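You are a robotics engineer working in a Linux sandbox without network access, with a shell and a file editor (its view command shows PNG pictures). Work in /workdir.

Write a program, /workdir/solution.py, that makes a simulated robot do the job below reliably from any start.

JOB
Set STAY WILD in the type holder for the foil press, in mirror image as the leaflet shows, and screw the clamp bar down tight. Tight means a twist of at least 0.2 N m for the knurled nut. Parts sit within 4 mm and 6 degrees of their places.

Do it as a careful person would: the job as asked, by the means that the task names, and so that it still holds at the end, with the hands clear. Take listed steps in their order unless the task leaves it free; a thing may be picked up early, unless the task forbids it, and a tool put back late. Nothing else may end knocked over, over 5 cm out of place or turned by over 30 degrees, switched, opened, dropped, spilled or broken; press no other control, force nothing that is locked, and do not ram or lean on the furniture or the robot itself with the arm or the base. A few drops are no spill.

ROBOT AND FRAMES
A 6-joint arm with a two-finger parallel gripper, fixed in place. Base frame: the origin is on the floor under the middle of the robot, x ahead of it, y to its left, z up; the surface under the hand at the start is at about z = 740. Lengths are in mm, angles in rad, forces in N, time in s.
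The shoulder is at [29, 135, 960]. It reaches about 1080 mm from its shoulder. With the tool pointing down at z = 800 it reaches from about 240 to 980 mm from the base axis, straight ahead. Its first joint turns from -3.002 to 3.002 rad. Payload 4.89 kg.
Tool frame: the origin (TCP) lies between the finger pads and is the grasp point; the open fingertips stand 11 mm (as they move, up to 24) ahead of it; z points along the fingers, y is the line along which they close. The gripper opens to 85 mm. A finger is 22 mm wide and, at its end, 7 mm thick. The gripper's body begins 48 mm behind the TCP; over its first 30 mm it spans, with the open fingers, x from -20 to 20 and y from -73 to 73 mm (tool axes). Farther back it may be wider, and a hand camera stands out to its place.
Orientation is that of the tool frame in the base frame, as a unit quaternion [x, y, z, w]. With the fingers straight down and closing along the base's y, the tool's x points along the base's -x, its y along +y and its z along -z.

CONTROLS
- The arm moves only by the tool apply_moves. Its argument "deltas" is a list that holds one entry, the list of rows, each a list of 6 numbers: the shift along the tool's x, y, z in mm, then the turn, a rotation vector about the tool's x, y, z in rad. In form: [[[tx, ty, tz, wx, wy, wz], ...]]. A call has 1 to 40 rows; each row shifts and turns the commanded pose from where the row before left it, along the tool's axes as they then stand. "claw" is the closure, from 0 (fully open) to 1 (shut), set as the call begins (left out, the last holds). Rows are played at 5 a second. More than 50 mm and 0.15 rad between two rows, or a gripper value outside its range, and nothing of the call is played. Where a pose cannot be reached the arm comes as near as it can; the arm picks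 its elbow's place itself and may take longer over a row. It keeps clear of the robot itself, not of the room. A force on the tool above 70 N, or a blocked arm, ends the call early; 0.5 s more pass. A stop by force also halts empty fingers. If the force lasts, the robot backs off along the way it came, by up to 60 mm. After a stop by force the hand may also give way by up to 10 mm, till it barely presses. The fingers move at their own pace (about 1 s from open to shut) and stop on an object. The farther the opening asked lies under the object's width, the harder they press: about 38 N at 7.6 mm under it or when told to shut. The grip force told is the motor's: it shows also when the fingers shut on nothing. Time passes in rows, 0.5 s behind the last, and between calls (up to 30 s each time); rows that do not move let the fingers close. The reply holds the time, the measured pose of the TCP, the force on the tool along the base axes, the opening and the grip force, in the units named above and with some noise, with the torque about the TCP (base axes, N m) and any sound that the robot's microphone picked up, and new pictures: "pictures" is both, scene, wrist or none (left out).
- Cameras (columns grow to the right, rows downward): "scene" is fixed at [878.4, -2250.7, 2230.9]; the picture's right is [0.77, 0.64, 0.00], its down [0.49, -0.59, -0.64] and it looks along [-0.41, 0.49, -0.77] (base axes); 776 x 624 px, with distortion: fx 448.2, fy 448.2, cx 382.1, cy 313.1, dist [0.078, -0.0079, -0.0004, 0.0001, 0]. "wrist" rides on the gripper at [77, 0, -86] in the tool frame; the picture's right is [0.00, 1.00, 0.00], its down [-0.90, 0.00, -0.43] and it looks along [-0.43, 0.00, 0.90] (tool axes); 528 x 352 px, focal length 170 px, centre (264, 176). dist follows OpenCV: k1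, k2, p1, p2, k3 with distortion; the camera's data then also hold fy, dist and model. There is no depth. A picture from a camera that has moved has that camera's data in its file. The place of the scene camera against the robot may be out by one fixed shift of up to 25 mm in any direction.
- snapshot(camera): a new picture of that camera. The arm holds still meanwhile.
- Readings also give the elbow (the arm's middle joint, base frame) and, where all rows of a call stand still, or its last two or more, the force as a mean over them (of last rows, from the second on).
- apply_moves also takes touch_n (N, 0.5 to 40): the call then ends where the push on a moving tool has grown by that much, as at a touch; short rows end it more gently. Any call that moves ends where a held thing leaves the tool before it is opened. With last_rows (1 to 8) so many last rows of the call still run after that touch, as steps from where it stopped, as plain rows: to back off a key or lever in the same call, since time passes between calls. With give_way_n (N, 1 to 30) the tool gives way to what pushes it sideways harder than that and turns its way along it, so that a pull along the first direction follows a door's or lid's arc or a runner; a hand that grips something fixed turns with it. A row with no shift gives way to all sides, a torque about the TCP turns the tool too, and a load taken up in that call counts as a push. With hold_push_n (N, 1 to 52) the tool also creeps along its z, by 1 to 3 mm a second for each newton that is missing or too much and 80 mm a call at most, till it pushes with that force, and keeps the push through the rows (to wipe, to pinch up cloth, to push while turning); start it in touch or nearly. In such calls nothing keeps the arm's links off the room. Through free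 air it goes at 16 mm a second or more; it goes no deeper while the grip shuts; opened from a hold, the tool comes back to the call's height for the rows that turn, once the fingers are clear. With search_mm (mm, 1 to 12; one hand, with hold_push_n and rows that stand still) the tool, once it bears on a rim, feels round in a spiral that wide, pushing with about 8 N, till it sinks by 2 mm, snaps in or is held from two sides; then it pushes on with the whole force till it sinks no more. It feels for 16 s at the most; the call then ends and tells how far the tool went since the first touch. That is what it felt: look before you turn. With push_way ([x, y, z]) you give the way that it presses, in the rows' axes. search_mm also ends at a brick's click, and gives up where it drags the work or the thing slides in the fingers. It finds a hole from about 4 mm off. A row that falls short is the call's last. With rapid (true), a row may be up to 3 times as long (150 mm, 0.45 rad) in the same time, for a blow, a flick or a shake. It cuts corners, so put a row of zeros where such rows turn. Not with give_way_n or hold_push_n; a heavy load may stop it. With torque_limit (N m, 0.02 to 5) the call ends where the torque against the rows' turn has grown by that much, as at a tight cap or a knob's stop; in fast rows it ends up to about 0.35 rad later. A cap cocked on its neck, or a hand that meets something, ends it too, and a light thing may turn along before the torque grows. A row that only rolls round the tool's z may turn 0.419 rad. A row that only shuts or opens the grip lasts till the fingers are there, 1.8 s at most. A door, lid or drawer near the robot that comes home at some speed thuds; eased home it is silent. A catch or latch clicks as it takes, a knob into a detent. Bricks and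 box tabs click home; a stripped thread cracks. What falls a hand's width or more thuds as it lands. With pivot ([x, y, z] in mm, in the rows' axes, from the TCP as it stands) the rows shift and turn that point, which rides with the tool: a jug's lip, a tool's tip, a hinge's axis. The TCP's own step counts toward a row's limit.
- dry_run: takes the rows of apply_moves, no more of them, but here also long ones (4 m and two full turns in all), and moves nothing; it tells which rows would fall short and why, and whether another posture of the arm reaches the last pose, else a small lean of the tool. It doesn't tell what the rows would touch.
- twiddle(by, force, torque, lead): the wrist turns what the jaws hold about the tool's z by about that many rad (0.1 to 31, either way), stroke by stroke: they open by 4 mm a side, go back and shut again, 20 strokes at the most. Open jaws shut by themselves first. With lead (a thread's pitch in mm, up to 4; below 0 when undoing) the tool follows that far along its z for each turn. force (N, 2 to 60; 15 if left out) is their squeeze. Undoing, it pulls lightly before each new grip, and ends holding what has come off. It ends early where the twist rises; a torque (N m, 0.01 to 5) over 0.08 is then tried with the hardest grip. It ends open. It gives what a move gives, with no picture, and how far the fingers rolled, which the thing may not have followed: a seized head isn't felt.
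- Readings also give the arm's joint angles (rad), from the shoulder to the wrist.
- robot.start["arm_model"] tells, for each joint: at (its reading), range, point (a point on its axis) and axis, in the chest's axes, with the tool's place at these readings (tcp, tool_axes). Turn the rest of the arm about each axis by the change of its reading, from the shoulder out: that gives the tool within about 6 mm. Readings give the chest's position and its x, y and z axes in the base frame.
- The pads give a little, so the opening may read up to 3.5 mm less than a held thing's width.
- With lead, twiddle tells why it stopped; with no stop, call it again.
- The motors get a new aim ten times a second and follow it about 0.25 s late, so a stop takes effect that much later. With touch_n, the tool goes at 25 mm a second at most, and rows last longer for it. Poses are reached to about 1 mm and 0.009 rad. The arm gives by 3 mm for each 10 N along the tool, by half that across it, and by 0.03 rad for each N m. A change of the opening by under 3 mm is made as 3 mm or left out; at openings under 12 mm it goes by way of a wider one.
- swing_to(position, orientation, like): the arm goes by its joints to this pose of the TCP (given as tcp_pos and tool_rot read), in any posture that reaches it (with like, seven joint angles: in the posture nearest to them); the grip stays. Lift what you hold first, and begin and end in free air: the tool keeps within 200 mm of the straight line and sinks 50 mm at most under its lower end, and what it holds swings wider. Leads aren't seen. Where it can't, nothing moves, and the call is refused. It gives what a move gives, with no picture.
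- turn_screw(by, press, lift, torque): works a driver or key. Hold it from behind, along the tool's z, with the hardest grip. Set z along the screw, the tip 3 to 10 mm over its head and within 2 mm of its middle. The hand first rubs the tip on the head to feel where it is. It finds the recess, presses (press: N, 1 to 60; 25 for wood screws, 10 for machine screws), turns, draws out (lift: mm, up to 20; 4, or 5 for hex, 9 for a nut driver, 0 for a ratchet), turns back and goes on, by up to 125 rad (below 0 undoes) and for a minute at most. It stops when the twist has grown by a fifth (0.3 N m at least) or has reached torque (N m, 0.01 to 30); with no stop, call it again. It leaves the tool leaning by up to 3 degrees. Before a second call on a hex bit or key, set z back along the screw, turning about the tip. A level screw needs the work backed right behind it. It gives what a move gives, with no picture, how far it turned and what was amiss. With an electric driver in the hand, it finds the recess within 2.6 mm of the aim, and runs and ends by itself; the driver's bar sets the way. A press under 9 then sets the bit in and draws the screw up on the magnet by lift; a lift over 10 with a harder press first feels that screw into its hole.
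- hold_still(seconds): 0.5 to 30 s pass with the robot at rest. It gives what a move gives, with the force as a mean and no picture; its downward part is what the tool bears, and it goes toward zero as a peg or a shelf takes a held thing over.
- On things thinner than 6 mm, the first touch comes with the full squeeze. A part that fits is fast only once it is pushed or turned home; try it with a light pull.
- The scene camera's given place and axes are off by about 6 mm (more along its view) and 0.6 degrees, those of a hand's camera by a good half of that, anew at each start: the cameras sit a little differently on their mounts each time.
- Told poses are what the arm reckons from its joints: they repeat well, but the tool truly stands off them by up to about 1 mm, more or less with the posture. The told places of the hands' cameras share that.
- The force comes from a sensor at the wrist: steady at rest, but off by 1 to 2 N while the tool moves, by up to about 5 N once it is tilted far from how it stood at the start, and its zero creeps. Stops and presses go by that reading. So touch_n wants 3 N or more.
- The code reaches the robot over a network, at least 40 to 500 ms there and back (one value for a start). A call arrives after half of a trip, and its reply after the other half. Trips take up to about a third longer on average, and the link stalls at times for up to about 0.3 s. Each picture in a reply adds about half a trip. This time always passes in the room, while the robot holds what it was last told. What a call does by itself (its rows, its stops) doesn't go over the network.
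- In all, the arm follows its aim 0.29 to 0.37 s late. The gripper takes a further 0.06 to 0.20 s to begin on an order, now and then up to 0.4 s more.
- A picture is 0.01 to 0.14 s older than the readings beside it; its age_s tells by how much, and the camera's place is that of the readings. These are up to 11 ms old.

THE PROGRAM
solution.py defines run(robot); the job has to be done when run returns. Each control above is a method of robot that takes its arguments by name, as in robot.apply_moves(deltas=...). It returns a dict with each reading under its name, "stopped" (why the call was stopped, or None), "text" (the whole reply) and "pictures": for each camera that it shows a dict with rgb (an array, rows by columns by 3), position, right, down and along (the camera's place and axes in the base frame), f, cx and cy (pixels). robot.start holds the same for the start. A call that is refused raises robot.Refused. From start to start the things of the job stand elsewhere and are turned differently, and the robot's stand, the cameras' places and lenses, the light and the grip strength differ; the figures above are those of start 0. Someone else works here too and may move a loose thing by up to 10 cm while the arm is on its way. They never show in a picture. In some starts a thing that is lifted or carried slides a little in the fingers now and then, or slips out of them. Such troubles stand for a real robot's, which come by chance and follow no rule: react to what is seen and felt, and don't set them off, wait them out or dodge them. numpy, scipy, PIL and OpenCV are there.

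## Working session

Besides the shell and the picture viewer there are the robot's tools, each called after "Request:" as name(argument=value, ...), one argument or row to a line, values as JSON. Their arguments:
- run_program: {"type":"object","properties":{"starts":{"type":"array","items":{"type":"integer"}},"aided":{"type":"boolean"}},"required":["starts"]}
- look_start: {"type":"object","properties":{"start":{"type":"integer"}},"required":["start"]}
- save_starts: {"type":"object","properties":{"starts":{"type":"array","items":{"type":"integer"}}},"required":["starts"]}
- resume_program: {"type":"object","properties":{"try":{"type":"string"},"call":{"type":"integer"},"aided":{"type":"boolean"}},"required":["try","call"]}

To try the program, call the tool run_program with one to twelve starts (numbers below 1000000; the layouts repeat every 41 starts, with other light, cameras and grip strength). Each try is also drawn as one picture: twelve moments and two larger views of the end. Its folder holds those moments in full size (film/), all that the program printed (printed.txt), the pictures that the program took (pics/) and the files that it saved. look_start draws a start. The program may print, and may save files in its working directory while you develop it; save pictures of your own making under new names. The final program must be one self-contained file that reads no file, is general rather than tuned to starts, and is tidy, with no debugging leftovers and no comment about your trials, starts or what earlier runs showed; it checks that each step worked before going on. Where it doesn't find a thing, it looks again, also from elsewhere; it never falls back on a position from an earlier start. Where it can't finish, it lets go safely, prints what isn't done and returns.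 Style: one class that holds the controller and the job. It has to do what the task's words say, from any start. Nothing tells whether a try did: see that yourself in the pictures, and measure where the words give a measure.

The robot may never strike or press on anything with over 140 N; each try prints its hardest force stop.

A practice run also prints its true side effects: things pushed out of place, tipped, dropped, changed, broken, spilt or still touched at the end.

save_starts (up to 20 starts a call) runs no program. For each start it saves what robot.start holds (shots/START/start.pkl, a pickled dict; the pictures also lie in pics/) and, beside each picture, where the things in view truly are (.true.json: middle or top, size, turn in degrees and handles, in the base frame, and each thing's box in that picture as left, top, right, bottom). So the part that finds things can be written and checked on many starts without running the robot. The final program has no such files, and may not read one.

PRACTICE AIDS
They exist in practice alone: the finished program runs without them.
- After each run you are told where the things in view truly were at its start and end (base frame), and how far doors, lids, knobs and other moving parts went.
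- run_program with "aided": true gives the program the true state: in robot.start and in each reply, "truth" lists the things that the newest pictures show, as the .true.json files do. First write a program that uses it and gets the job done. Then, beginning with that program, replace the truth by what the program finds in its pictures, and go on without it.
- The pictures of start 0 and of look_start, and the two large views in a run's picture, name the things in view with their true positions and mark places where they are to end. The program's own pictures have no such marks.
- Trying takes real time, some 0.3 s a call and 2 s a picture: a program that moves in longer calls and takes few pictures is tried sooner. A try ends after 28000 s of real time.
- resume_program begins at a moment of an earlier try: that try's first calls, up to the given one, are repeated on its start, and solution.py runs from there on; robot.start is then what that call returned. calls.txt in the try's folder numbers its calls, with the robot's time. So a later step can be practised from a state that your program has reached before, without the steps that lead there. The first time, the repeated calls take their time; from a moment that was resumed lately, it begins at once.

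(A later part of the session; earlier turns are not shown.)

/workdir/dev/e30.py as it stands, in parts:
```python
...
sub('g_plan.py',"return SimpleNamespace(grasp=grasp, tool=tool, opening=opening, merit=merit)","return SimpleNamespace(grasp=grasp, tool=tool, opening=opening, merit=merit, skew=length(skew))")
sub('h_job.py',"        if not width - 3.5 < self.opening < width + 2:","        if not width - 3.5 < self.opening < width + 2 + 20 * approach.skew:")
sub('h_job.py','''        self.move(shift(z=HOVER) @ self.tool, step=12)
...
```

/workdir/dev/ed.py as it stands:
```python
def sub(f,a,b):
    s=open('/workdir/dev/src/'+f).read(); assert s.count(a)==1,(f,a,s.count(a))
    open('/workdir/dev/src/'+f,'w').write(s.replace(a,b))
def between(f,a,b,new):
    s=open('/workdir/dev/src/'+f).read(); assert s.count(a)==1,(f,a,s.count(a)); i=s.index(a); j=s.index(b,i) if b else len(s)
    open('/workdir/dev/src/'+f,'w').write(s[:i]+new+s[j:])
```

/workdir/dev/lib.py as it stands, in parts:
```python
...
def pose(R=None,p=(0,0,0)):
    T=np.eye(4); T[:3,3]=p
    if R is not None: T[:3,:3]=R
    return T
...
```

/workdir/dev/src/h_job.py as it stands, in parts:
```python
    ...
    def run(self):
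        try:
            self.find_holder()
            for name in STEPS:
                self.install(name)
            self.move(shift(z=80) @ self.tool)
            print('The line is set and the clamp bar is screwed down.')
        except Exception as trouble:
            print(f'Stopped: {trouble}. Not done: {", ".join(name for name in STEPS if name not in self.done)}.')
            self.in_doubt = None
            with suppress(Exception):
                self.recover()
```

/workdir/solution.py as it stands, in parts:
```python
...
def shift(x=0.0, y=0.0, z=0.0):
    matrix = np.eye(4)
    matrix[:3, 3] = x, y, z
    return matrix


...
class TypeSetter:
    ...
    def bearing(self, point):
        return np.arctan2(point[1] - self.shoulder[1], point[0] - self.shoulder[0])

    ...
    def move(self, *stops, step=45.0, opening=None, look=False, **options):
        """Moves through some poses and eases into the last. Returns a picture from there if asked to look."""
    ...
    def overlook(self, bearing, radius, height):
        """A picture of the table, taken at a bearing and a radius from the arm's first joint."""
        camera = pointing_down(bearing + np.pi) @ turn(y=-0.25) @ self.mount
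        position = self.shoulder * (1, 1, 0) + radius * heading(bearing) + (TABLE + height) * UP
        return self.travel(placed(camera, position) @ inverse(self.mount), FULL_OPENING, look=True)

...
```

Request:
run_program(
  starts=[124,126,128,130,132,135,137,140,143,145,148,151],
  aided=true,
)

```text
start 124: the program ran to its end; ended at 1010 s after 334 calls; force stops 0; side effects: none; picture: runs/022_start124/film.png
truly, at the start (base frame, mm): type holder middle [544.0, 543.0, 761.0], turned -124.0 degrees; letter s type block middle [454.0, 857.0, 752.0], turned -122.0 degrees; letter t type block middle [784.0, 226.0, 760.0], turned -139.0 degrees; letter a type block middle [703.0, 415.0, 760.0], turned -32.0 degrees; letter y type block middle [253.0, 817.0, 760.0], turned 69.0 degrees; star type block middle [316.0, 773.0, 760.0], turned 140.0 degrees; letter w type block middle [195.0, 776.0, 760.0], turned 146.0 degrees; letter i type block middle [724.0, 295.0, 760.0], turned -117.0 degrees; letter l type block middle [507.0, 737.0, 756.0], turned 100.0 degrees; letter d type block middle [302.0, 647.0, 758.0], turned -27.0 degrees; clamp bar middle [815.0, 371.0, 760.0], turned -57.0 degrees; knurled nut middle [730.0, 381.0, 758.0], turned -57.0 degrees; knurled nut middle [818.0, 247.0, 758.0], turned -57.0 degrees; clamp bar board middle [755.0, 332.0, 748.0], turned -57.0 degrees
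truly, at the end (base frame, mm): type holder middle [545.0, 543.0, 761.0], turned -124.0 degrees; letter s type block middle [493.0, 474.0, 765.0], turned -124.0 degrees; letter t type block middle [503.0, 490.0, 765.0], turned -124.0 degrees; letter a type block middle [515.0, 508.0, 765.0], turned -124.0 degrees; letter y type block middle [528.0, 526.0, 765.0], turned -124.0 degrees; star type block middle [541.0, 546.0, 765.0], turned -124.0 degrees; letter w type block middle [557.0, 569.0, 765.0], turned -124.0 degrees; letter i type block middle [568.0, 587.0, 765.0], turned -124.0 degrees; letter l type block middle [577.0, 599.0, 765.0], turned -124.0 degrees; letter d type block middle [588.0, 617.0, 765.0], turned -123.0 degrees; clamp bar middle [561.0, 532.0, 766.0], turned 56.0 degrees; knurled nut middle [499.0, 438.0, 780.0], turned -41.0 degrees; knurled nut middle [624.0, 626.0, 780.0], turned -25.0 degrees; foil type leaflet middle [717.0, 725.0, 873.0], turned -45.0 degrees; type board middle [335.0, 768.0, 744.0], turned -46.0 degrees; clamp bar board middle [755.0, 332.0, 748.0], turned -57.0 degrees
The line is set and the clamp bar is screwed down.

start 126: the program ran to its end; ended at 1308 s after 336 calls; force stops 0; side effects: none; picture: runs/022_start126/film.png
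truly, at the start (base frame, mm): type holder middle [490.0, 583.0, 761.0], turned -149.0 degrees; letter s type block middle [346.0, 909.0, 749.0], turned 66.0 degrees; letter t type block middle [704.0, 311.0, 760.0], turned 166.0 degrees; letter a type block middle [609.0, 455.0, 760.0], turned -64.0 degrees; letter y type block middle [190.0, 796.0, 760.0], turned 32.0 degrees; star type block middle [183.0, 874.0, 760.0], turned 67.0 degrees; letter w type block middle [270.0, 822.0, 760.0], turned -92.0 degrees; letter i type block middle [648.0, 490.0, 760.0], turned 74.0 degrees; letter l type block middle [350.0, 955.0, 752.0], turned -71.0 degrees; letter d type block middle [278.0, 716.0, 760.0], turned -49.0 degrees; clamp bar middle [766.0, 443.0, 760.0], turned -60.0 degrees; knurled nut middle [625.0, 405.0, 758.0], turned -152.0 degrees; knurled nut middle [776.0, 332.0, 758.0], turned 131.0 degrees; type board middle [279.0, 793.0, 744.0], turned -54.0 degrees
truly, at the end (base frame, mm): type holder middle [491.0, 583.0, 761.0], turned -149.0 degrees; letter s type block middle [414.0, 542.0, 765.0], turned -149.0 degrees; letter t type block middle [431.0, 552.0, 765.0], turned -149.0 degrees; letter a type block middle [449.0, 563.0, 765.0], turned -149.0 degrees; letter y type block middle [469.0, 574.0, 765.0], turned -149.0 degrees; star type block middle [489.0, 587.0, 765.0], turned -149.0 degrees; letter w type block middle [513.0, 600.0, 765.0], turned -149.0 degrees; letter i type block middle [531.0, 611.0, 765.0], turned -149.0 degrees; letter l type block middle [544.0, 619.0, 765.0], turned -149.0 degrees; letter d type block middle [561.0, 629.0, 765.0], turned -150.0 degrees; clamp bar middle [500.0, 565.0, 766.0], turned 31.0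 degrees; knurled nut middle [598.0, 623.0, 780.0], turned 166.0 degrees; foil type leaflet middle [678.0, 792.0, 873.0], turned -43.0 degrees; clamp bar board middle [704.0, 406.0, 748.0], turned -60.0 degrees; type board middle [279.0, 793.0, 744.0], turned -54.0 degrees
bar: the bar does not go onto the studs
The line is set and the clamp bar is screwed down.

start 128: the program ran to its end; ended at 1243 s after 315 calls; force stops 0; side effects: none; picture: runs/022_start128/film.png
truly, at the start (base frame, mm): type holder middle [540.0, 638.0, 761.0], turned -8.0 degrees; letter s type block middle [518.0, 866.0, 752.0], turned 67.0 degrees; letter t type block middle [775.0, 331.0, 760.0], turned -43.0 degrees; letter a type block middle [669.0, 434.0, 760.0], turned -148.0 degrees; letter y type block middle [171.0, 857.0, 758.0], turned -90.0 degrees; star type block middle [342.0, 834.0, 760.0], turned 110.0 degrees; letter w type block middle [232.0, 882.0, 760.0], turned 17.0 degrees; letter i type block middle [728.0, 358.0, 760.0], turned 19.0 degrees; letter l type block middle [429.0, 835.0, 760.0], turned 151.0 degrees; letter d type block middle [327.0, 759.0, 760.0], turned 59.0 degrees; clamp bar middle [800.0, 485.0, 760.0], turned -41.0 degrees; knurled nut middle [688.0, 475.0, 758.0], turned 44.0 degrees; knurled nut middle [836.0, 366.0, 758.0], turned -41.0 degrees
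truly, at the end (base frame, mm): type holder middle [540.0, 639.0, 761.0], turned -9.0 degrees; letter s type block middle [625.0, 622.0, 765.0], turned -9.0 degrees; letter t type block middle [606.0, 625.0, 765.0], turned -9.0 degrees; letter a type block middle [584.0, 628.0, 765.0], turned -9.0 degrees; letter y type block middle [562.0, 632.0, 765.0], turned -9.0 degrees; star type block middle [539.0, 635.0, 765.0], turned -9.0 degrees; letter w type block middle [512.0, 639.0, 765.0], turned -9.0 degrees; letter i type block middle [490.0, 642.0, 765.0], turned -9.0 degrees; letter l type block middle [476.0, 645.0, 765.0], turned -9.0 degrees; letter d type block middle [457.0, 648.0, 765.0], turned -9.0 degrees; clamp bar middle [543.0, 659.0, 766.0], turned -9.0 degrees; knurled nut middle [655.0, 642.0, 780.0], turned 65.0 degrees; knurled nut middle [431.0, 675.0, 780.0], turned 1.0 degrees; type board middle [341.0, 836.0, 744.0], turned -45.0 degrees; foil type leaflet middle [789.0, 717.0, 873.0], turned -45.0 degrees; clamp bar board middle [753.0, 431.0, 748.0], turned -41.0 degrees
I: the part slipped out of the fingers
The line is set and the clamp bar is screwed down.

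start 130: the program ran to its end; ended at 1000 s after 238 calls; force stops 0; side effects: none; picture: runs/022_start130/film.png
truly, at the start (base frame, mm): type holder middle [469.0, 563.0, 761.0], turned -135.0 degrees; letter s type block middle [393.0, 750.0, 760.0], turned -84.0 degrees; letter t type block middle [732.0, 233.0, 760.0], turned 6.0 degrees; letter a type block middle [593.0, 378.0, 760.0], turned 73.0 degrees; letter y type block middle [315.0, 609.0, 757.0], turned 70.0 degrees; star type block middle [157.0, 837.0, 760.0], turned 18.0 degrees; letter w type block middle [207.0, 801.0, 760.0], turned -15.0 degrees; letter i type block middle [641.0, 286.0, 760.0], turned -149.0 degrees; letter l type block middle [378.0, 866.0, 752.0], turned -36.0 degrees; letter d type block middle [209.0, 665.0, 760.0], turned 111.0 degrees; clamp bar middle [743.0, 395.0, 760.0], turned -44.0 degrees; knurled nut middle [657.0, 386.0, 758.0], turned -44.0 degrees; knurled nut middle [783.0, 289.0, 758.0], turned -44.0 degrees; type board middle [240.0, 745.0, 744.0], turned -37.0 degrees; small yellow t-shirt middle [27.0, 958.0, 775.0], its own corners (two of the hem, then the upper outer ends) [[-23.0, 898.0, 745.0], [21.0, 956.0, 745.0], [135.0, 922.0, 745.0], [-64.0, 973.0, 745.0]], the middle of its top edge [104.0, 1001.0, 749.0], 21% lying open
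truly, at the end (base frame, mm): type holder middle [469.0, 562.0, 761.0], turned -135.0 degrees; letter s type block middle [405.0, 504.0, 765.0], turned -135.0 degrees; letter t type block middle [419.0, 518.0, 765.0], turned -135.0 degrees; letter a type block middle [434.0, 533.0, 765.0], turned -135.0 degrees; letter y type block middle [449.0, 549.0, 765.0], turned -135.0 degrees; star type block middle [466.0, 566.0, 765.0], turned -135.0 degrees; letter w type block middle [485.0, 585.0, 765.0], turned -135.0 degrees; letter i type block middle [501.0, 600.0, 765.0], turned -135.0 degrees; letter l type block middle [512.0, 611.0, 765.0], turned -135.0 degrees; letter d type block middle [525.0, 625.0, 765.0], turned -135.0 degrees; clamp bar middle [484.0, 549.0, 766.0], turned 45.0 degrees; knurled nut middle [563.0, 629.0, 780.0], turned -28.0 degrees; foil type leaflet middle [695.0, 695.0, 873.0], turned -43.0 degrees; clamp bar board middle [693.0, 344.0, 748.0], turned -44.0 degrees; type board middle [240.0, 745.0, 744.0], turned -37.0 degrees
The line is set and the clamp bar is screwed down.

start 132: the program ran to its end; ended at 1139 s after 268 calls; force stops 0; side effects: none; picture: runs/022_start132/film.png
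truly, at the start (base frame, mm): type holder middle [676.0, 521.0, 761.0], turned -97.0 degrees; letter s type block middle [411.0, 841.0, 760.0], turned -157.0 degrees; letter t type block middle [892.0, 192.0, 760.0], turned 149.0 degrees; letter a type block middle [770.0, 300.0, 760.0], turned -45.0 degrees; letter y type block middle [574.0, 619.0, 751.0], turned -115.0 degrees; star type block middle [347.0, 696.0, 760.0], turned -17.0 degrees; letter w type block middle [473.0, 606.0, 760.0], turned -115.0 degrees; letter i type block middle [819.0, 275.0, 760.0], turned 39.0 degrees; letter l type block middle [611.0, 703.0, 748.0], turned -23.0 degrees; letter d type block middle [289.0, 727.0, 760.0], turned -171.0 degrees; clamp bar middle [924.0, 338.0, 760.0], turned -41.0 degrees; knurled nut middle [828.0, 351.0, 758.0], turned -1.0 degrees; knurled nut middle [943.0, 225.0, 758.0], turned -135.0 degrees; clamp bar board middle [876.0, 284.0, 748.0], turned -41.0 degrees
truly, at the end (base frame, mm): type holder middle [676.0, 521.0, 761.0], turned -97.0 degrees; letter s type block middle [662.0, 436.0, 765.0], turned -97.0 degrees; letter t type block middle [664.0, 455.0, 765.0], turned -97.0 degrees; letter a type block middle [666.0, 476.0, 765.0], turned -97.0 degrees; letter y type block middle [669.0, 499.0, 765.0], turned -97.0 degrees; star type block middle [671.0, 522.0, 765.0], turned -97.0 degrees; letter w type block middle [675.0, 549.0, 765.0], turned -97.0 degrees; letter i type block middle [677.0, 571.0, 765.0], turned -97.0 degrees; letter l type block middle [679.0, 586.0, 765.0], turned -97.0 degrees; letter d type block middle [682.0, 605.0, 765.0], turned -97.0 degrees; clamp bar middle [695.0, 519.0, 766.0], turned 83.0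 degrees; knurled nut middle [682.0, 407.0, 780.0], turned 33.0 degrees; knurled nut middle [709.0, 631.0, 780.0], turned -114.0 degrees; foil type leaflet middle [835.0, 698.0, 873.0], turned -45.0 degrees; type board middle [437.0, 710.0, 744.0], turned -47.0 degrees; clamp bar board middle [876.0, 284.0, 748.0], turned -41.0 degrees
The line is set and the clamp bar is screwed down.

start 135: the program ran to its end; ended at 1031 s after 269 calls; force stops 0; side effects: none; picture: runs/022_start135/film.png
truly, at the start (base frame, mm): type holder middle [478.0, 435.0, 761.0], turned -95.0 degrees; letter s type block middle [264.0, 856.0, 760.0], turned -77.0 degrees; letter t type block middle [721.0, 148.0, 760.0], turned 71.0 degrees; letter a type block middle [600.0, 283.0, 760.0], turned -98.0 degrees; letter y type block middle [269.0, 635.0, 760.0], turned 72.0 degrees; letter w type block middle [277.0, 543.0, 758.0], turned 154.0 degrees; letter i type block middle [674.0, 225.0, 760.0], turned 92.0 degrees; letter l type block middle [363.0, 715.0, 760.0], turned -111.0 degrees; letter d type block middle [207.0, 706.0, 760.0], turned 129.0 degrees; clamp bar middle [745.0, 325.0, 760.0], turned -47.0 degrees; knurled nut middle [657.0, 353.0, 758.0], turned -84.0 degrees; knurled nut middle [769.0, 204.0, 758.0], turned -47.0 degrees; clamp bar board middle [692.0, 276.0, 748.0], turned -47.0 degrees; foil type leaflet middle [642.0, 665.0, 873.0], turned -49.0 degrees
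truly, at the end (base frame, mm): type holder middle [477.0, 435.0, 761.0], turned -95.0 degrees; letter s type block middle [466.0, 349.0, 765.0], turned -95.0 degrees; letter t type block middle [468.0, 368.0, 765.0], turned -95.0 degrees; letter a type block middle [469.0, 389.0, 765.0], turned -95.0 degrees; letter y type block middle [472.0, 412.0, 765.0], turned -95.0 degrees; star type block middle [473.0, 435.0, 765.0], turned -95.0 degrees; letter w type block middle [475.0, 463.0, 765.0], turned -95.0 degrees; letter i type block middle [478.0, 484.0, 765.0], turned -95.0 degrees; letter l type block middle [478.0, 499.0, 765.0], turned -95.0 degrees; letter d type block middle [481.0, 520.0, 765.0], turned -95.0 degrees; clamp bar middle [498.0, 433.0, 766.0], turned 85.0 degrees; knurled nut middle [488.0, 320.0, 780.0], turned -92.0 degrees; knurled nut middle [507.0, 546.0, 780.0], turned -1.0 degrees; foil type leaflet middle [642.0, 665.0, 873.0], turned -49.0 degrees; type board middle [275.0, 701.0, 744.0], turned -46.0 degrees; clamp bar board middle [692.0, 276.0, 748.0], turned -47.0 degrees
The line is set and the clamp bar is screwed down.

start 137: the program ran to its end; ended at 952 s after 244 calls; force stops 0; side effects: none; picture: runs/022_start137/film.png
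truly, at the start (base frame, mm): type holder middle [504.0, 558.0, 761.0], turned -41.0 degrees; letter s type block middle [452.0, 859.0, 752.0], turned -147.0 degrees; letter t type block middle [731.0, 293.0, 760.0], turned -135.0 degrees; letter a type block middle [700.0, 344.0, 760.0], turned -16.0 degrees; letter y type block middle [192.0, 850.0, 760.0], turned -180.0 degrees; star type block middle [229.0, 803.0, 760.0], turned -86.0 degrees; letter w type block middle [261.0, 689.0, 760.0], turned 151.0 degrees; letter i type block middle [676.0, 454.0, 760.0], turned 124.0 degrees; letter l type block middle [374.0, 931.0, 752.0], turned 133.0 degrees; letter d type block middle [360.0, 734.0, 760.0], turned 72.0 degrees; clamp bar middle [781.0, 427.0, 760.0], turned -45.0 degrees; knurled nut middle [695.0, 419.0, 758.0], turned -45.0 degrees; knurled nut middle [783.0, 323.0, 758.0], turned 82.0 degrees; clamp bar board middle [730.0, 376.0, 748.0], turned -45.0 degrees
truly, at the end (base frame, mm): type holder middle [504.0, 558.0, 761.0], turned -41.0 degrees; letter s type block middle [567.0, 499.0, 765.0], turned -41.0 degrees; letter t type block middle [552.0, 512.0, 765.0], turned -41.0 degrees; letter a type block middle [535.0, 525.0, 765.0], turned -41.0 degrees; letter y type block middle [518.0, 540.0, 765.0], turned -41.0 degrees; star type block middle [501.0, 555.0, 765.0], turned -41.0 degrees; letter w type block middle [480.0, 574.0, 765.0], turned -42.0 degrees; letter i type block middle [464.0, 588.0, 765.0], turned -42.0 degrees; letter l type block middle [452.0, 597.0, 765.0], turned -42.0 degrees; letter d type block middle [437.0, 611.0, 765.0], turned -41.0 degrees; clamp bar middle [517.0, 574.0, 766.0], turned 139.0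 degrees; knurled nut middle [602.0, 499.0, 780.0], turned -38.0 degrees; knurled nut middle [432.0, 648.0, 780.0], turned 137.0 degrees; type board middle [297.0, 795.0, 744.0], turned -44.0 degrees; foil type leaflet middle [714.0, 746.0, 873.0], turned -52.0 degrees; clamp bar board middle [730.0, 376.0, 748.0], turned -45.0 degrees
The line is set and the clamp bar is screwed down.

start 140: the program ran to its end; ended at 1156 s after 278 calls; force stops 0; side effects: none; picture: runs/022_start140/film.png
truly, at the start (base frame, mm): type holder middle [603.0, 472.0, 761.0], turned -143.0 degrees; letter s type block middle [491.0, 719.0, 760.0], turned 89.0 degrees; letter t type block middle [785.0, 227.0, 760.0], turned -144.0 degrees; letter a type block middle [716.0, 293.0, 760.0], turned -9.0 degrees; letter y type block middle [257.0, 701.0, 759.0], turned -22.0 degrees; star type block middle [307.0, 838.0, 760.0], turned 34.0 degrees; letter w type block middle [387.0, 721.0, 760.0], turned -135.0 degrees; letter i type block middle [825.0, 192.0, 760.0], turned -157.0 degrees; letter l type block middle [542.0, 772.0, 752.0], turned -2.0 degrees; letter d type block middle [457.0, 644.0, 760.0], turned -148.0 degrees; clamp bar middle [856.0, 352.0, 760.0], turned -54.0 degrees; knurled nut middle [786.0, 368.0, 758.0], turned -80.0 degrees; knurled nut middle [847.0, 243.0, 758.0], turned 119.0 degrees
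truly, at the end (base frame, mm): type holder middle [603.0, 472.0, 761.0], turned -143.0 degrees; letter s type block middle [531.0, 424.0, 765.0], turned -143.0 degrees; letter t type block middle [547.0, 435.0, 765.0], turned -143.0 degrees; letter a type block middle [564.0, 448.0, 765.0], turned -143.0 degrees; letter y type block middle [582.0, 462.0, 765.0], turned -143.0 degrees; star type block middle [601.0, 475.0, 765.0], turned -143.0 degrees; letter w type block middle [623.0, 492.0, 765.0], turned -143.0 degrees; letter i type block middle [641.0, 505.0, 765.0], turned -143.0 degrees; letter l type block middle [653.0, 513.0, 765.0], turned -143.0 degrees; letter d type block middle [668.0, 526.0, 765.0], turned -143.0 degrees; clamp bar middle [615.0, 455.0, 766.0], turned 37.0 degrees; knurled nut middle [706.0, 524.0, 780.0], turned -57.0 degrees; knurled nut middle [525.0, 388.0, 780.0], turned 155.0 degrees; foil type leaflet middle [783.0, 663.0, 873.0], turned -45.0 degrees; clamp bar board middle [797.0, 310.0, 748.0], turned -54.0 degrees; type board middle [376.0, 730.0, 744.0], turned -45.0 degrees
The line is set and the clamp bar is screwed down.

start 143: the program ran to its end; ended at 1108 s after 294 calls; force stops 0; side effects: none; picture: runs/022_start143/film.png
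truly, at the start (base frame, mm): type holder middle [487.0, 511.0, 761.0], turned -152.0 degrees; letter s type block middle [298.0, 839.0, 760.0], turned -3.0 degrees; letter t type block middle [766.0, 301.0, 760.0], turned -21.0 degrees; letter a type block middle [590.0, 364.0, 760.0], turned -49.0 degrees; star type block middle [292.0, 717.0, 760.0], turned 90.0 degrees; letter w type block middle [224.0, 841.0, 760.0], turned -39.0 degrees; letter i type block middle [687.0, 283.0, 760.0], turned 53.0 degrees; letter l type block middle [397.0, 788.0, 748.0], turned 99.0 degrees; letter d type block middle [271.0, 637.0, 760.0], turned 7.0 degrees; clamp bar middle [745.0, 392.0, 760.0], turned -45.0 degrees; knurled nut middle [637.0, 388.0, 758.0], turned -104.0 degrees; knurled nut middle [719.0, 213.0, 758.0], turned 38.0 degrees; clamp bar board middle [694.0, 341.0, 748.0], turned -45.0 degrees
truly, at the end (base frame, mm): type holder middle [487.0, 510.0, 761.0], turned -152.0 degrees; letter s type block middle [409.0, 474.0, 765.0], turned -152.0 degrees; letter t type block middle [426.0, 483.0, 765.0], turned -152.0 degrees; letter a type block middle [445.0, 493.0, 765.0], turned -152.0 degrees; letter y type block middle [465.0, 503.0, 765.0], turned -152.0 degrees; star type block middle [486.0, 514.0, 765.0], turned -152.0 degrees; letter w type block middle [510.0, 527.0, 765.0], turned -152.0 degrees; letter i type block middle [529.0, 537.0, 765.0], turned -152.0 degrees; letter l type block middle [542.0, 544.0, 765.0], turned -152.0 degrees; letter d type block middle [559.0, 553.0, 765.0], turned -152.0 degrees; clamp bar middle [497.0, 492.0, 766.0], turned 28.0 degrees; knurled nut middle [597.0, 545.0, 780.0], turned -82.0 degrees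; knurled nut middle [397.0, 440.0, 780.0], turned 84.0 degrees; foil type leaflet middle [645.0, 752.0, 873.0], turned -35.0 degrees; clamp bar board middle [694.0, 341.0, 748.0], turned -45.0 degrees; hinge shim middle [688.0, 595.0, 540.0], turned -45.0 degrees
T: the part is not where it was
The line is set and the clamp bar is screwed down.

start 145: the program ran to its end; ended at 945 s after 244 calls; force stops 0; side effects: none; picture: runs/022_start145/film.png
truly, at the start (base frame, mm): type holder middle [579.0, 528.0, 761.0], turned -100.0 degrees; letter s type block middle [523.0, 792.0, 752.0], turned -51.0 degrees; letter t type block middle [786.0, 230.0, 760.0], turned 61.0 degrees; letter a type block middle [722.0, 342.0, 760.0], turned 64.0 degrees; letter y type block middle [223.0, 734.0, 760.0], turned 140.0 degrees; star type block middle [439.0, 624.0, 760.0], turned -135.0 degrees; letter w type block middle [330.0, 760.0, 760.0], turned 72.0 degrees; letter l type block middle [327.0, 844.0, 760.0], turned 23.0 degrees; letter d type block middle [389.0, 579.0, 760.0], turned -22.0 degrees; clamp bar middle [863.0, 334.0, 760.0], turned -48.0 degrees; knurled nut middle [844.0, 213.0, 758.0], turned -25.0 degrees; small yellow t-shirt middle [133.0, 922.0, 775.0], its own corners (two of the hem, then the upper outer ends) [[83.0, 862.0, 745.0], [127.0, 921.0, 745.0], [241.0, 887.0, 745.0], [42.0, 938.0, 745.0]], the middle of its top edge [211.0, 965.0, 749.0], 21% lying open; type board middle [364.0, 718.0, 744.0], turned -47.0 degrees
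truly, at the end (base frame, mm): type holder middle [579.0, 528.0, 761.0], turned -100.0 degrees; letter s type block middle [560.0, 443.0, 765.0], turned -100.0 degrees; letter t type block middle [563.0, 462.0, 765.0], turned -100.0 degrees; letter a type block middle [567.0, 483.0, 765.0], turned -100.0 degrees; letter y type block middle [571.0, 506.0, 765.0], turned -100.0 degrees; star type block middle [575.0, 529.0, 765.0], turned -100.0 degrees; letter w type block middle [580.0, 556.0, 765.0], turned -100.0 degrees; letter i type block middle [583.0, 577.0, 765.0], turned -100.0 degrees; letter l type block middle [585.0, 592.0, 765.0], turned -100.0 degrees; letter d type block middle [589.0, 612.0, 765.0], turned -100.0 degrees; clamp bar middle [599.0, 524.0, 766.0], turned 80.0 degrees; knurled nut middle [618.0, 636.0, 780.0], turned -34.0 degrees; knurled nut middle [579.0, 413.0, 780.0], turned 18.0 degrees; foil type leaflet middle [773.0, 692.0, 873.0], turned -42.0 degrees; type board middle [364.0, 718.0, 744.0], turned -47.0 degrees; clamp bar board middle [809.0, 286.0, 748.0], turned -48.0 degrees
The line is set and the clamp bar is screwed down.

start 148: the program ran to its end; ended at 1640 s after 431 calls; force stops 0; side effects: none; picture: runs/022_start148/film.png
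truly, at the start (base frame, mm): type holder middle [553.0, 430.0, 761.0], turned -125.0 degrees; letter s type block middle [509.0, 655.0, 760.0], turned 77.0 degrees; letter t type block middle [767.0, 173.0, 760.0], turned -74.0 degrees; letter a type block middle [708.0, 268.0, 760.0], turned -53.0 degrees; letter y type block middle [417.0, 550.0, 760.0], turned 158.0 degrees; star type block middle [260.0, 706.0, 760.0], turned -136.0 degrees; letter w type block middle [471.0, 604.0, 760.0], turned -152.0 degrees; letter i type block middle [753.0, 215.0, 760.0], turned -46.0 degrees; letter l type block middle [478.0, 761.0, 752.0], turned 80.0 degrees; letter d type block middle [366.0, 514.0, 757.0], turned 123.0 degrees; clamp bar middle [865.0, 284.0, 760.0], turned -49.0 degrees; knurled nut middle [799.0, 297.0, 758.0], turned -64.0 degrees; knurled nut middle [854.0, 123.0, 758.0], turned 113.0 degrees; clamp bar board middle [810.0, 237.0, 748.0], turned -49.0 degrees
truly, at the end (base frame, mm): type holder middle [553.0, 430.0, 761.0], turned -125.0 degrees; letter a type block middle [523.0, 395.0, 765.0], turned -125.0 degrees; letter y type block middle [537.0, 413.0, 765.0], turned -125.0 degrees; star type block middle [550.0, 432.0, 765.0], turned -125.0 degrees; letter w type block middle [565.0, 455.0, 765.0], turned -125.0 degrees; letter i type block middle [578.0, 472.0, 765.0], turned -125.0 degrees; letter l type block middle [587.0, 485.0, 765.0], turned -125.0 degrees; letter d type block middle [599.0, 502.0, 765.0], turned -125.0 degrees; clamp bar middle [570.0, 419.0, 766.0], turned 55.0 degrees; knurled nut middle [505.0, 326.0, 780.0], turned -72.0 degrees; knurled nut middle [634.0, 511.0, 780.0], turned 126.0 degrees;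 foil type leaflet middle [750.0, 641.0, 873.0], turned -43.0 degrees; type board middle [376.0, 658.0, 744.0], turned -44.0 degrees; clamp bar board middle [810.0, 237.0, 748.0], turned -49.0 degrees
S: the part slipped out of the fingers
I: the part slipped out of the fingers
L: the part slipped out of the fingers
L: the part is not where it was
second nut: the part slipped out of the fingers
The line is set and the clamp bar is screwed down.

start 151: the program ran to its end; ended at 1105 s after 262 calls; force stops 0; side effects: none; picture: runs/022_start151/film.png
truly, at the start (base frame, mm): type holder middle [503.0, 572.0, 761.0], turned 67.0 degrees; letter s type block middle [367.0, 952.0, 752.0], turned -4.0 degrees; letter t type block middle [731.0, 293.0, 760.0], turned -135.0 degrees; letter a type block middle [687.0, 346.0, 760.0], turned -114.0 degrees; letter y type block middle [151.0, 803.0, 757.0], turned -166.0 degrees; star type block middle [285.0, 725.0, 760.0], turned 127.0 degrees; letter w type block middle [301.0, 787.0, 760.0], turned -71.0 degrees; letter i type block middle [764.0, 255.0, 760.0], turned -22.0 degrees; letter l type block middle [278.0, 943.0, 760.0], turned -41.0 degrees; letter d type block middle [260.0, 846.0, 760.0], turned 46.0 degrees; clamp bar middle [781.0, 427.0, 760.0], turned -45.0 degrees; knurled nut middle [677.0, 452.0, 758.0], turned -152.0 degrees; knurled nut middle [808.0, 306.0, 758.0], turned -45.0 degrees
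truly, at the end (base frame, mm): type holder middle [502.0, 572.0, 761.0], turned 67.0 degrees; letter s type block middle [541.0, 650.0, 765.0], turned 67.0 degrees; letter t type block middle [533.0, 632.0, 765.0], turned 66.0 degrees; letter a type block middle [524.0, 612.0, 765.0], turned 66.0 degrees; letter y type block middle [516.0, 592.0, 765.0], turned 66.0 degrees; star type block middle [505.0, 570.0, 765.0], turned 66.0 degrees; letter w type block middle [495.0, 545.0, 765.0], turned 66.0 degrees; letter i type block middle [486.0, 525.0, 765.0], turned 66.0 degrees; letter l type block middle [481.0, 511.0, 765.0], turned 66.0 degrees; letter d type block middle [473.0, 493.0, 765.0], turned 66.0 degrees; clamp bar middle [484.0, 580.0, 766.0], turned 66.0 degrees; knurled nut middle [529.0, 684.0, 780.0], turned -127.0 degrees; knurled nut middle [439.0, 476.0, 780.0], turned 11.0 degrees; clamp bar board middle [730.0, 376.0, 748.0], turned -45.0 degrees; foil type leaflet middle [741.0, 709.0, 873.0], turned -48.0 degrees; type board middle [305.0, 800.0, 744.0], turned -45.0 degrees
A: the part is not where it was
The line is set and the clamp bar is screwed down.
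```

```bash
cd /workdir; ls runs/022_start148 runs/022_start148/film; for s in 126 130 148; do echo == $s; grep -E "MISHAP|nut seat|bar seat|tighten" runs/022_start$s/out.txt | cut -c1-150; done; echo; grep -E "thread|hold bar|confirm bar| bar " runs/022_start126/out.txt | cut -c1-170
```

```text
runs/022_start148:
calls.txt
film
film.png
log.pkl
out.txt
pics
printed.txt
solution.py
state.pkl

runs/022_start148/film:
00_0s.png
01_42s.png
02_98s.png
03_158s.png
04_267s.png
05_372s.png
06_571s.png
07_794s.png
08_979s.png
09_1161s.png
10_1435s.png
11_1640s.png
== 126
 213  738.5 MISHAP bar the bar does not go onto the studs [500.  567.1 806.6]
 273  883.0 bar seat [ 0.61 -1.23  2.17 -0.   -0.02 -0.  ]
 305 1096.7 tighten 24.4 0.01 0.3 [0.   0.14 0.21 0.25 0.26 0.25 0.22 0.19 0.14 0.15 0.14 0.08 0.15 0.25 0.29 0.28 0.33]
 307 1100.9 nut seat 1 0.45 -0.24
 333 1301.7 tighten 24.8 0.01 0.3 [0.   0.15 0.16 0.18 0.19 0.22 0.24 0.29 0.29 0.31]
 335 1305.7 nut seat 1 0.38 -0.62
== 130
 193  585.8 bar seat [ 0.02 -0.18  3.79  0.   -0.02 -0.  ]
 215  794.3 tighten 25.3 0.03 0.3 [0.   0.14 0.22 0.26 0.3  0.3 ]
 217  798.7 nut seat 1 0.63 -0.9
 235  994.0 tighten 24.8 0.04 0.37 [0.   0.37 0.37]
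 237  998.2 nut seat 1 0.72 0.37
== 148
  52  205.1 MISHAP S the part slipped out of the fingers [512.1 651.6 822.2]
 158  501.5 MISHAP I the part slipped out of the fingers [704.6 299.  825.2]
 206  652.6 MISHAP L the part slipped out of the fingers [503.6 655.8 821.9]
 241  779.6 MISHAP L the part is not where it was [498.  602.3 805.2]
 314 1005.1 bar seat [-0.45 -1.13  2.19 -0.   -0.01  0.  ]
 347 1234.4 tighten 24.8 -0.03 0.32 [0.   0.2  0.18 0.15 0.21 0.18 0.18 0.18 0.12 0.11 0.05 0.05 0.19 0.22 0.28 0.29 0.34]
 349 1239.5 nut seat 1 0.77 -1.13
 354 1253.0 MISHAP second nut the part slipped out of the fingers [777.3 283.8 822. ]
 428 1633.4 tighten 24.8 -0.04 0.31 [0.   0.1  0.13 0.15 0.18 0.22 0.23 0.24 0.24 0.32 0.31]
 430 1637.9 nut seat 1 0.53 0.69

  21   72.1 bar spot 10:1.00 22:1.00 33:0.97 44:0.95
  46  232.2 bar [765.94 443.52 755.4 ] [-0.  0.] 0.66 0.39
 189  698.1 confirm bar 0.83 0.36 112 [ 0.08 -0.19 -0.05  0.    0.   -0.  ]
 190  701.4 confirm bar 0.91 0.56 76 [ 0.16 -0.09 -0.03  0.    0.   -0.  ]
 194  711.6 hold bar [0.78 0.78 0.78] 49 slid [-0.16  0.07  2.26 -0.    0.   -0.  ]
 197  717.4 thread 0 [ 0.36 -0.04 -0.73  0.21 -0.74  7.46] True [ 0.67  0.47 -2.74]
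 200  721.5 thread 1 [ 0.31  1.33 -4.73  0.19  0.08  2.46] False [0.19 0.08 2.46]
 203  725.2 thread 1 [ 0.55  1.02 -4.62  0.44  0.33  2.35] False [0.44 0.33 2.35]
 206  729.0 thread 1 [-0.1   1.94 -4.04 -0.2  -1.16  2.17] False [-0.2  -1.16  2.17]
 209  732.9 thread 1 [-0.17  2.33 -3.99 -0.25  3.89  1.72] False [-0.25  3.89  1.72]
 212  737.4 thread 1 [ 0.57  0.13 -5.84  0.42 -3.41  1.37] False [ 0.42 -3.41  1.37]
 213  738.5 MISHAP bar the bar does not go onto the studs [500.  567.1 806.6]
 216  745.4 hold bar [0.89 0.89 0.89] 58 slid [-0.14  0.24 -3.51 -0.    0.    0.  ]
 233  793.3 bar spot 10:1.00 22:0.99 33:0.92 44:0.46
 237  813.0 bar [673.04 327.93 749.51] [-0.05 -0.  ] 0.6 0.35
 238  817.0 confirm bar 0.83 0.3 117 [-0.04  0.24 -0.04  0.    0.   -0.  ]
 239  820.5 confirm bar 0.9 0.52 73 [ 1.43  0.18  0.02 -0.    0.    0.  ]
 243  829.7 hold bar [0.75 0.75 0.75] 53 slid [-0.12  0.05 -0.91 -0.    0.   -0.  ]
 246  835.5 thread 0 [ 0.02  0.72 -3.45 -0.24 -0.44  7.3 ] False [ 0.33  5.32 -3.56]
 250  842.1 thread 0 [ 0.16  0.89 -2.84 -0.03  0.71  6.53] False [ 0.66  7.71 -2.96]
 254  847.9 thread 0 [-2.06 -0.4  -3.34 -2.33  0.85  7.54] False [-1.7   5.73 -4.59]
 258  854.6 thread 0 [ 0.24 -2.48 -4.16 -0.05 -1.59  7.3 ] False [ 0.26  4.17 -3.66]
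 262  861.1 thread 0 [ 1.74 -0.08 -5.24  1.38  0.13  7.41] True [ 1.72  0.09 -5.28]
 266  867.0 thread 1 [ 1.69  0.24 -6.77  1.69  0.2  -5.4 ] True [ 1.77  0.15 -4.8 ]
 273  883.0 bar [500.15 566.56 764.31] [0.02 0.  ] 0.71 0.42
 273  883.0 bar seat [ 0.61 -1.23  2.17 -0.   -0.02 -0.  ]
 279  899.6 stands bar 0.67 29 0.88
 313 1117.5 stands bar 0.74 76 1.29
```

View /workdir/runs/022_start148/film.png

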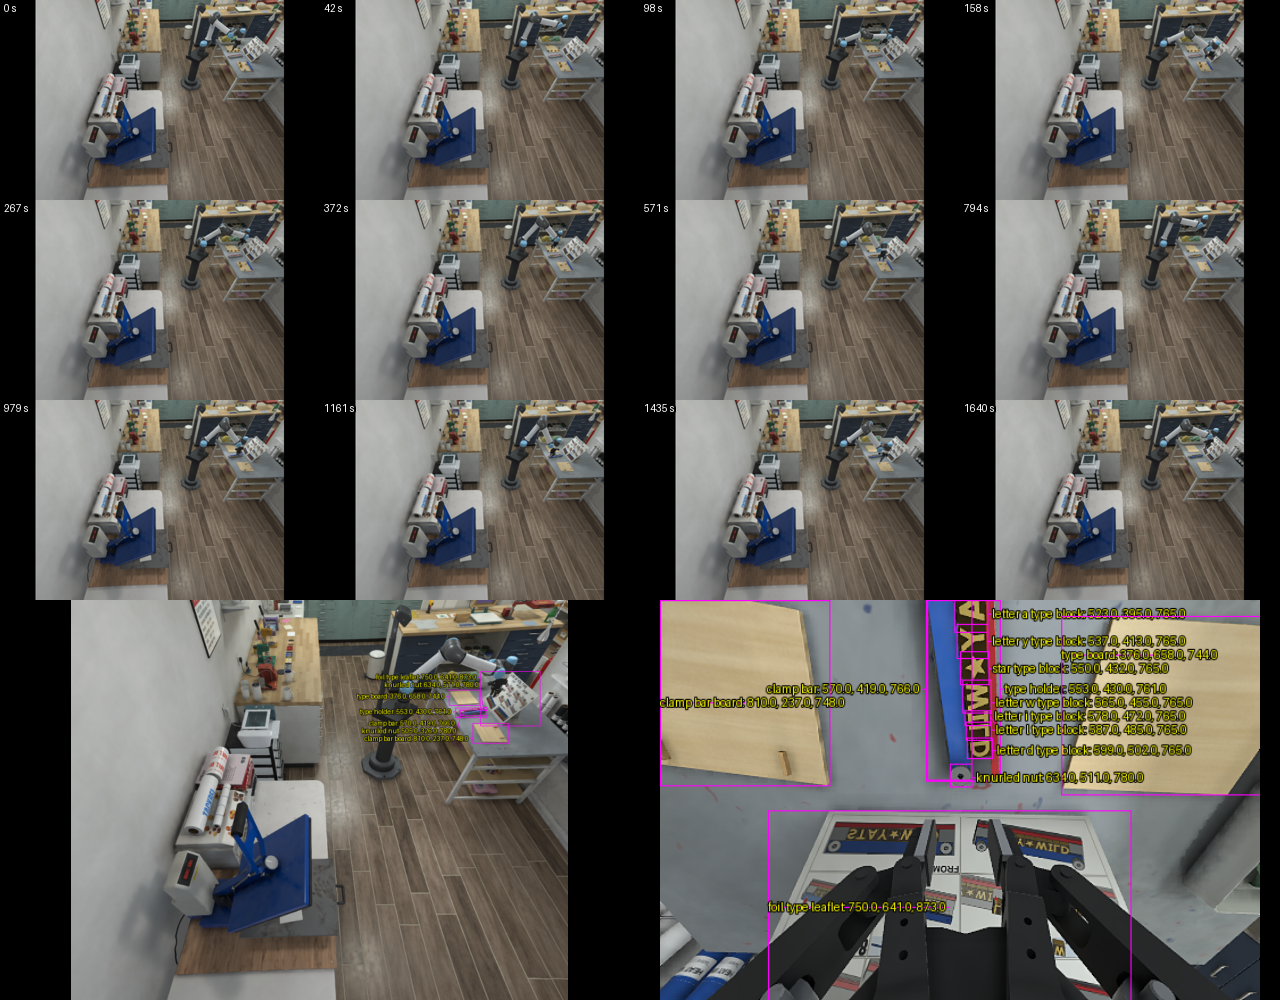

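```bash
cd /workdir/dev; rm -rf src022; cp -r src src022; cat > e35.py <<'EOF'
from ed import *
sub('h_job.py', """            self.move(shift(z=80) @ self.tool)
""", """            self.overlook(self.bearing(self.holder.pose[:3, 3]), 600, 300)
""")
EOF
python e35.py; python final.py /workdir/solution.py; cd /workdir; python -m py_compile solution.py; grep -n "note\|truth\|open(\|print(" solution.py; grep -n "#" solution.py | grep -v -- "-----" | cut -c1-150; tail -22 solution.py
```

```text
unused __init__
1746 lines
1726:                print(f'{name}: {mishap}')
1736:            print('The line is set and the clamp bar is screwed down.')
1738:            print(f'Stopped: {trouble}. Not done: {", ".join(name for name in STEPS if name not in self.done)}.')
26:# The holder's frame: origin under its middle, red rail towards -y. The line reads from +x to -x.
42:# A give is a matrix that says how far a fit may move a thing: along its x, y, z and about them.
50:# Colour channels, as weights on the logarithms of red, green and blue.
300:# A loose thing's shape also has:
301:#   fitting  the grasps with which it can be put in its place,
302:#   grips    its pairs of faces: a frame whose y runs from one to the other, their distance, and points (x, z) on them,
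303:#   rests    the ways in which it may be put down, the best first (from a slant it sinks onto its base),
304:#   lies     the ways in which it may be found lying, as rotations,
305:#   play     how far the fingers may be out of line with the faces that they close on,
306:#   plain    the share of its edges that a picture must bear out for it to count as seen.
1218:        # Of two blocks that touch, the second shows on the map once the first is known.
1590:            # An end that stands on the stud has turned the bar between the pads.
                    return
            except (Mishap, self.robot.Refused) as mishap:
                print(f'{name}: {mishap}')
                upset = True
        raise RuntimeError(f'{name} could not be put in its place')

    def run(self):
        try:
            self.find_holder()
            for name in STEPS:
                self.install(name)
            self.overlook(self.bearing(self.holder.pose[:3, 3]), 600, 300)
            print('The line is set and the clamp bar is screwed down.')
        except Exception as trouble:
            print(f'Stopped: {trouble}. Not done: {", ".join(name for name in STEPS if name not in self.done)}.')
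            self.in_doubt = None
            with suppress(Exception):
                self.recover()


def run(robot):
    TypeSetter(robot).run()
```

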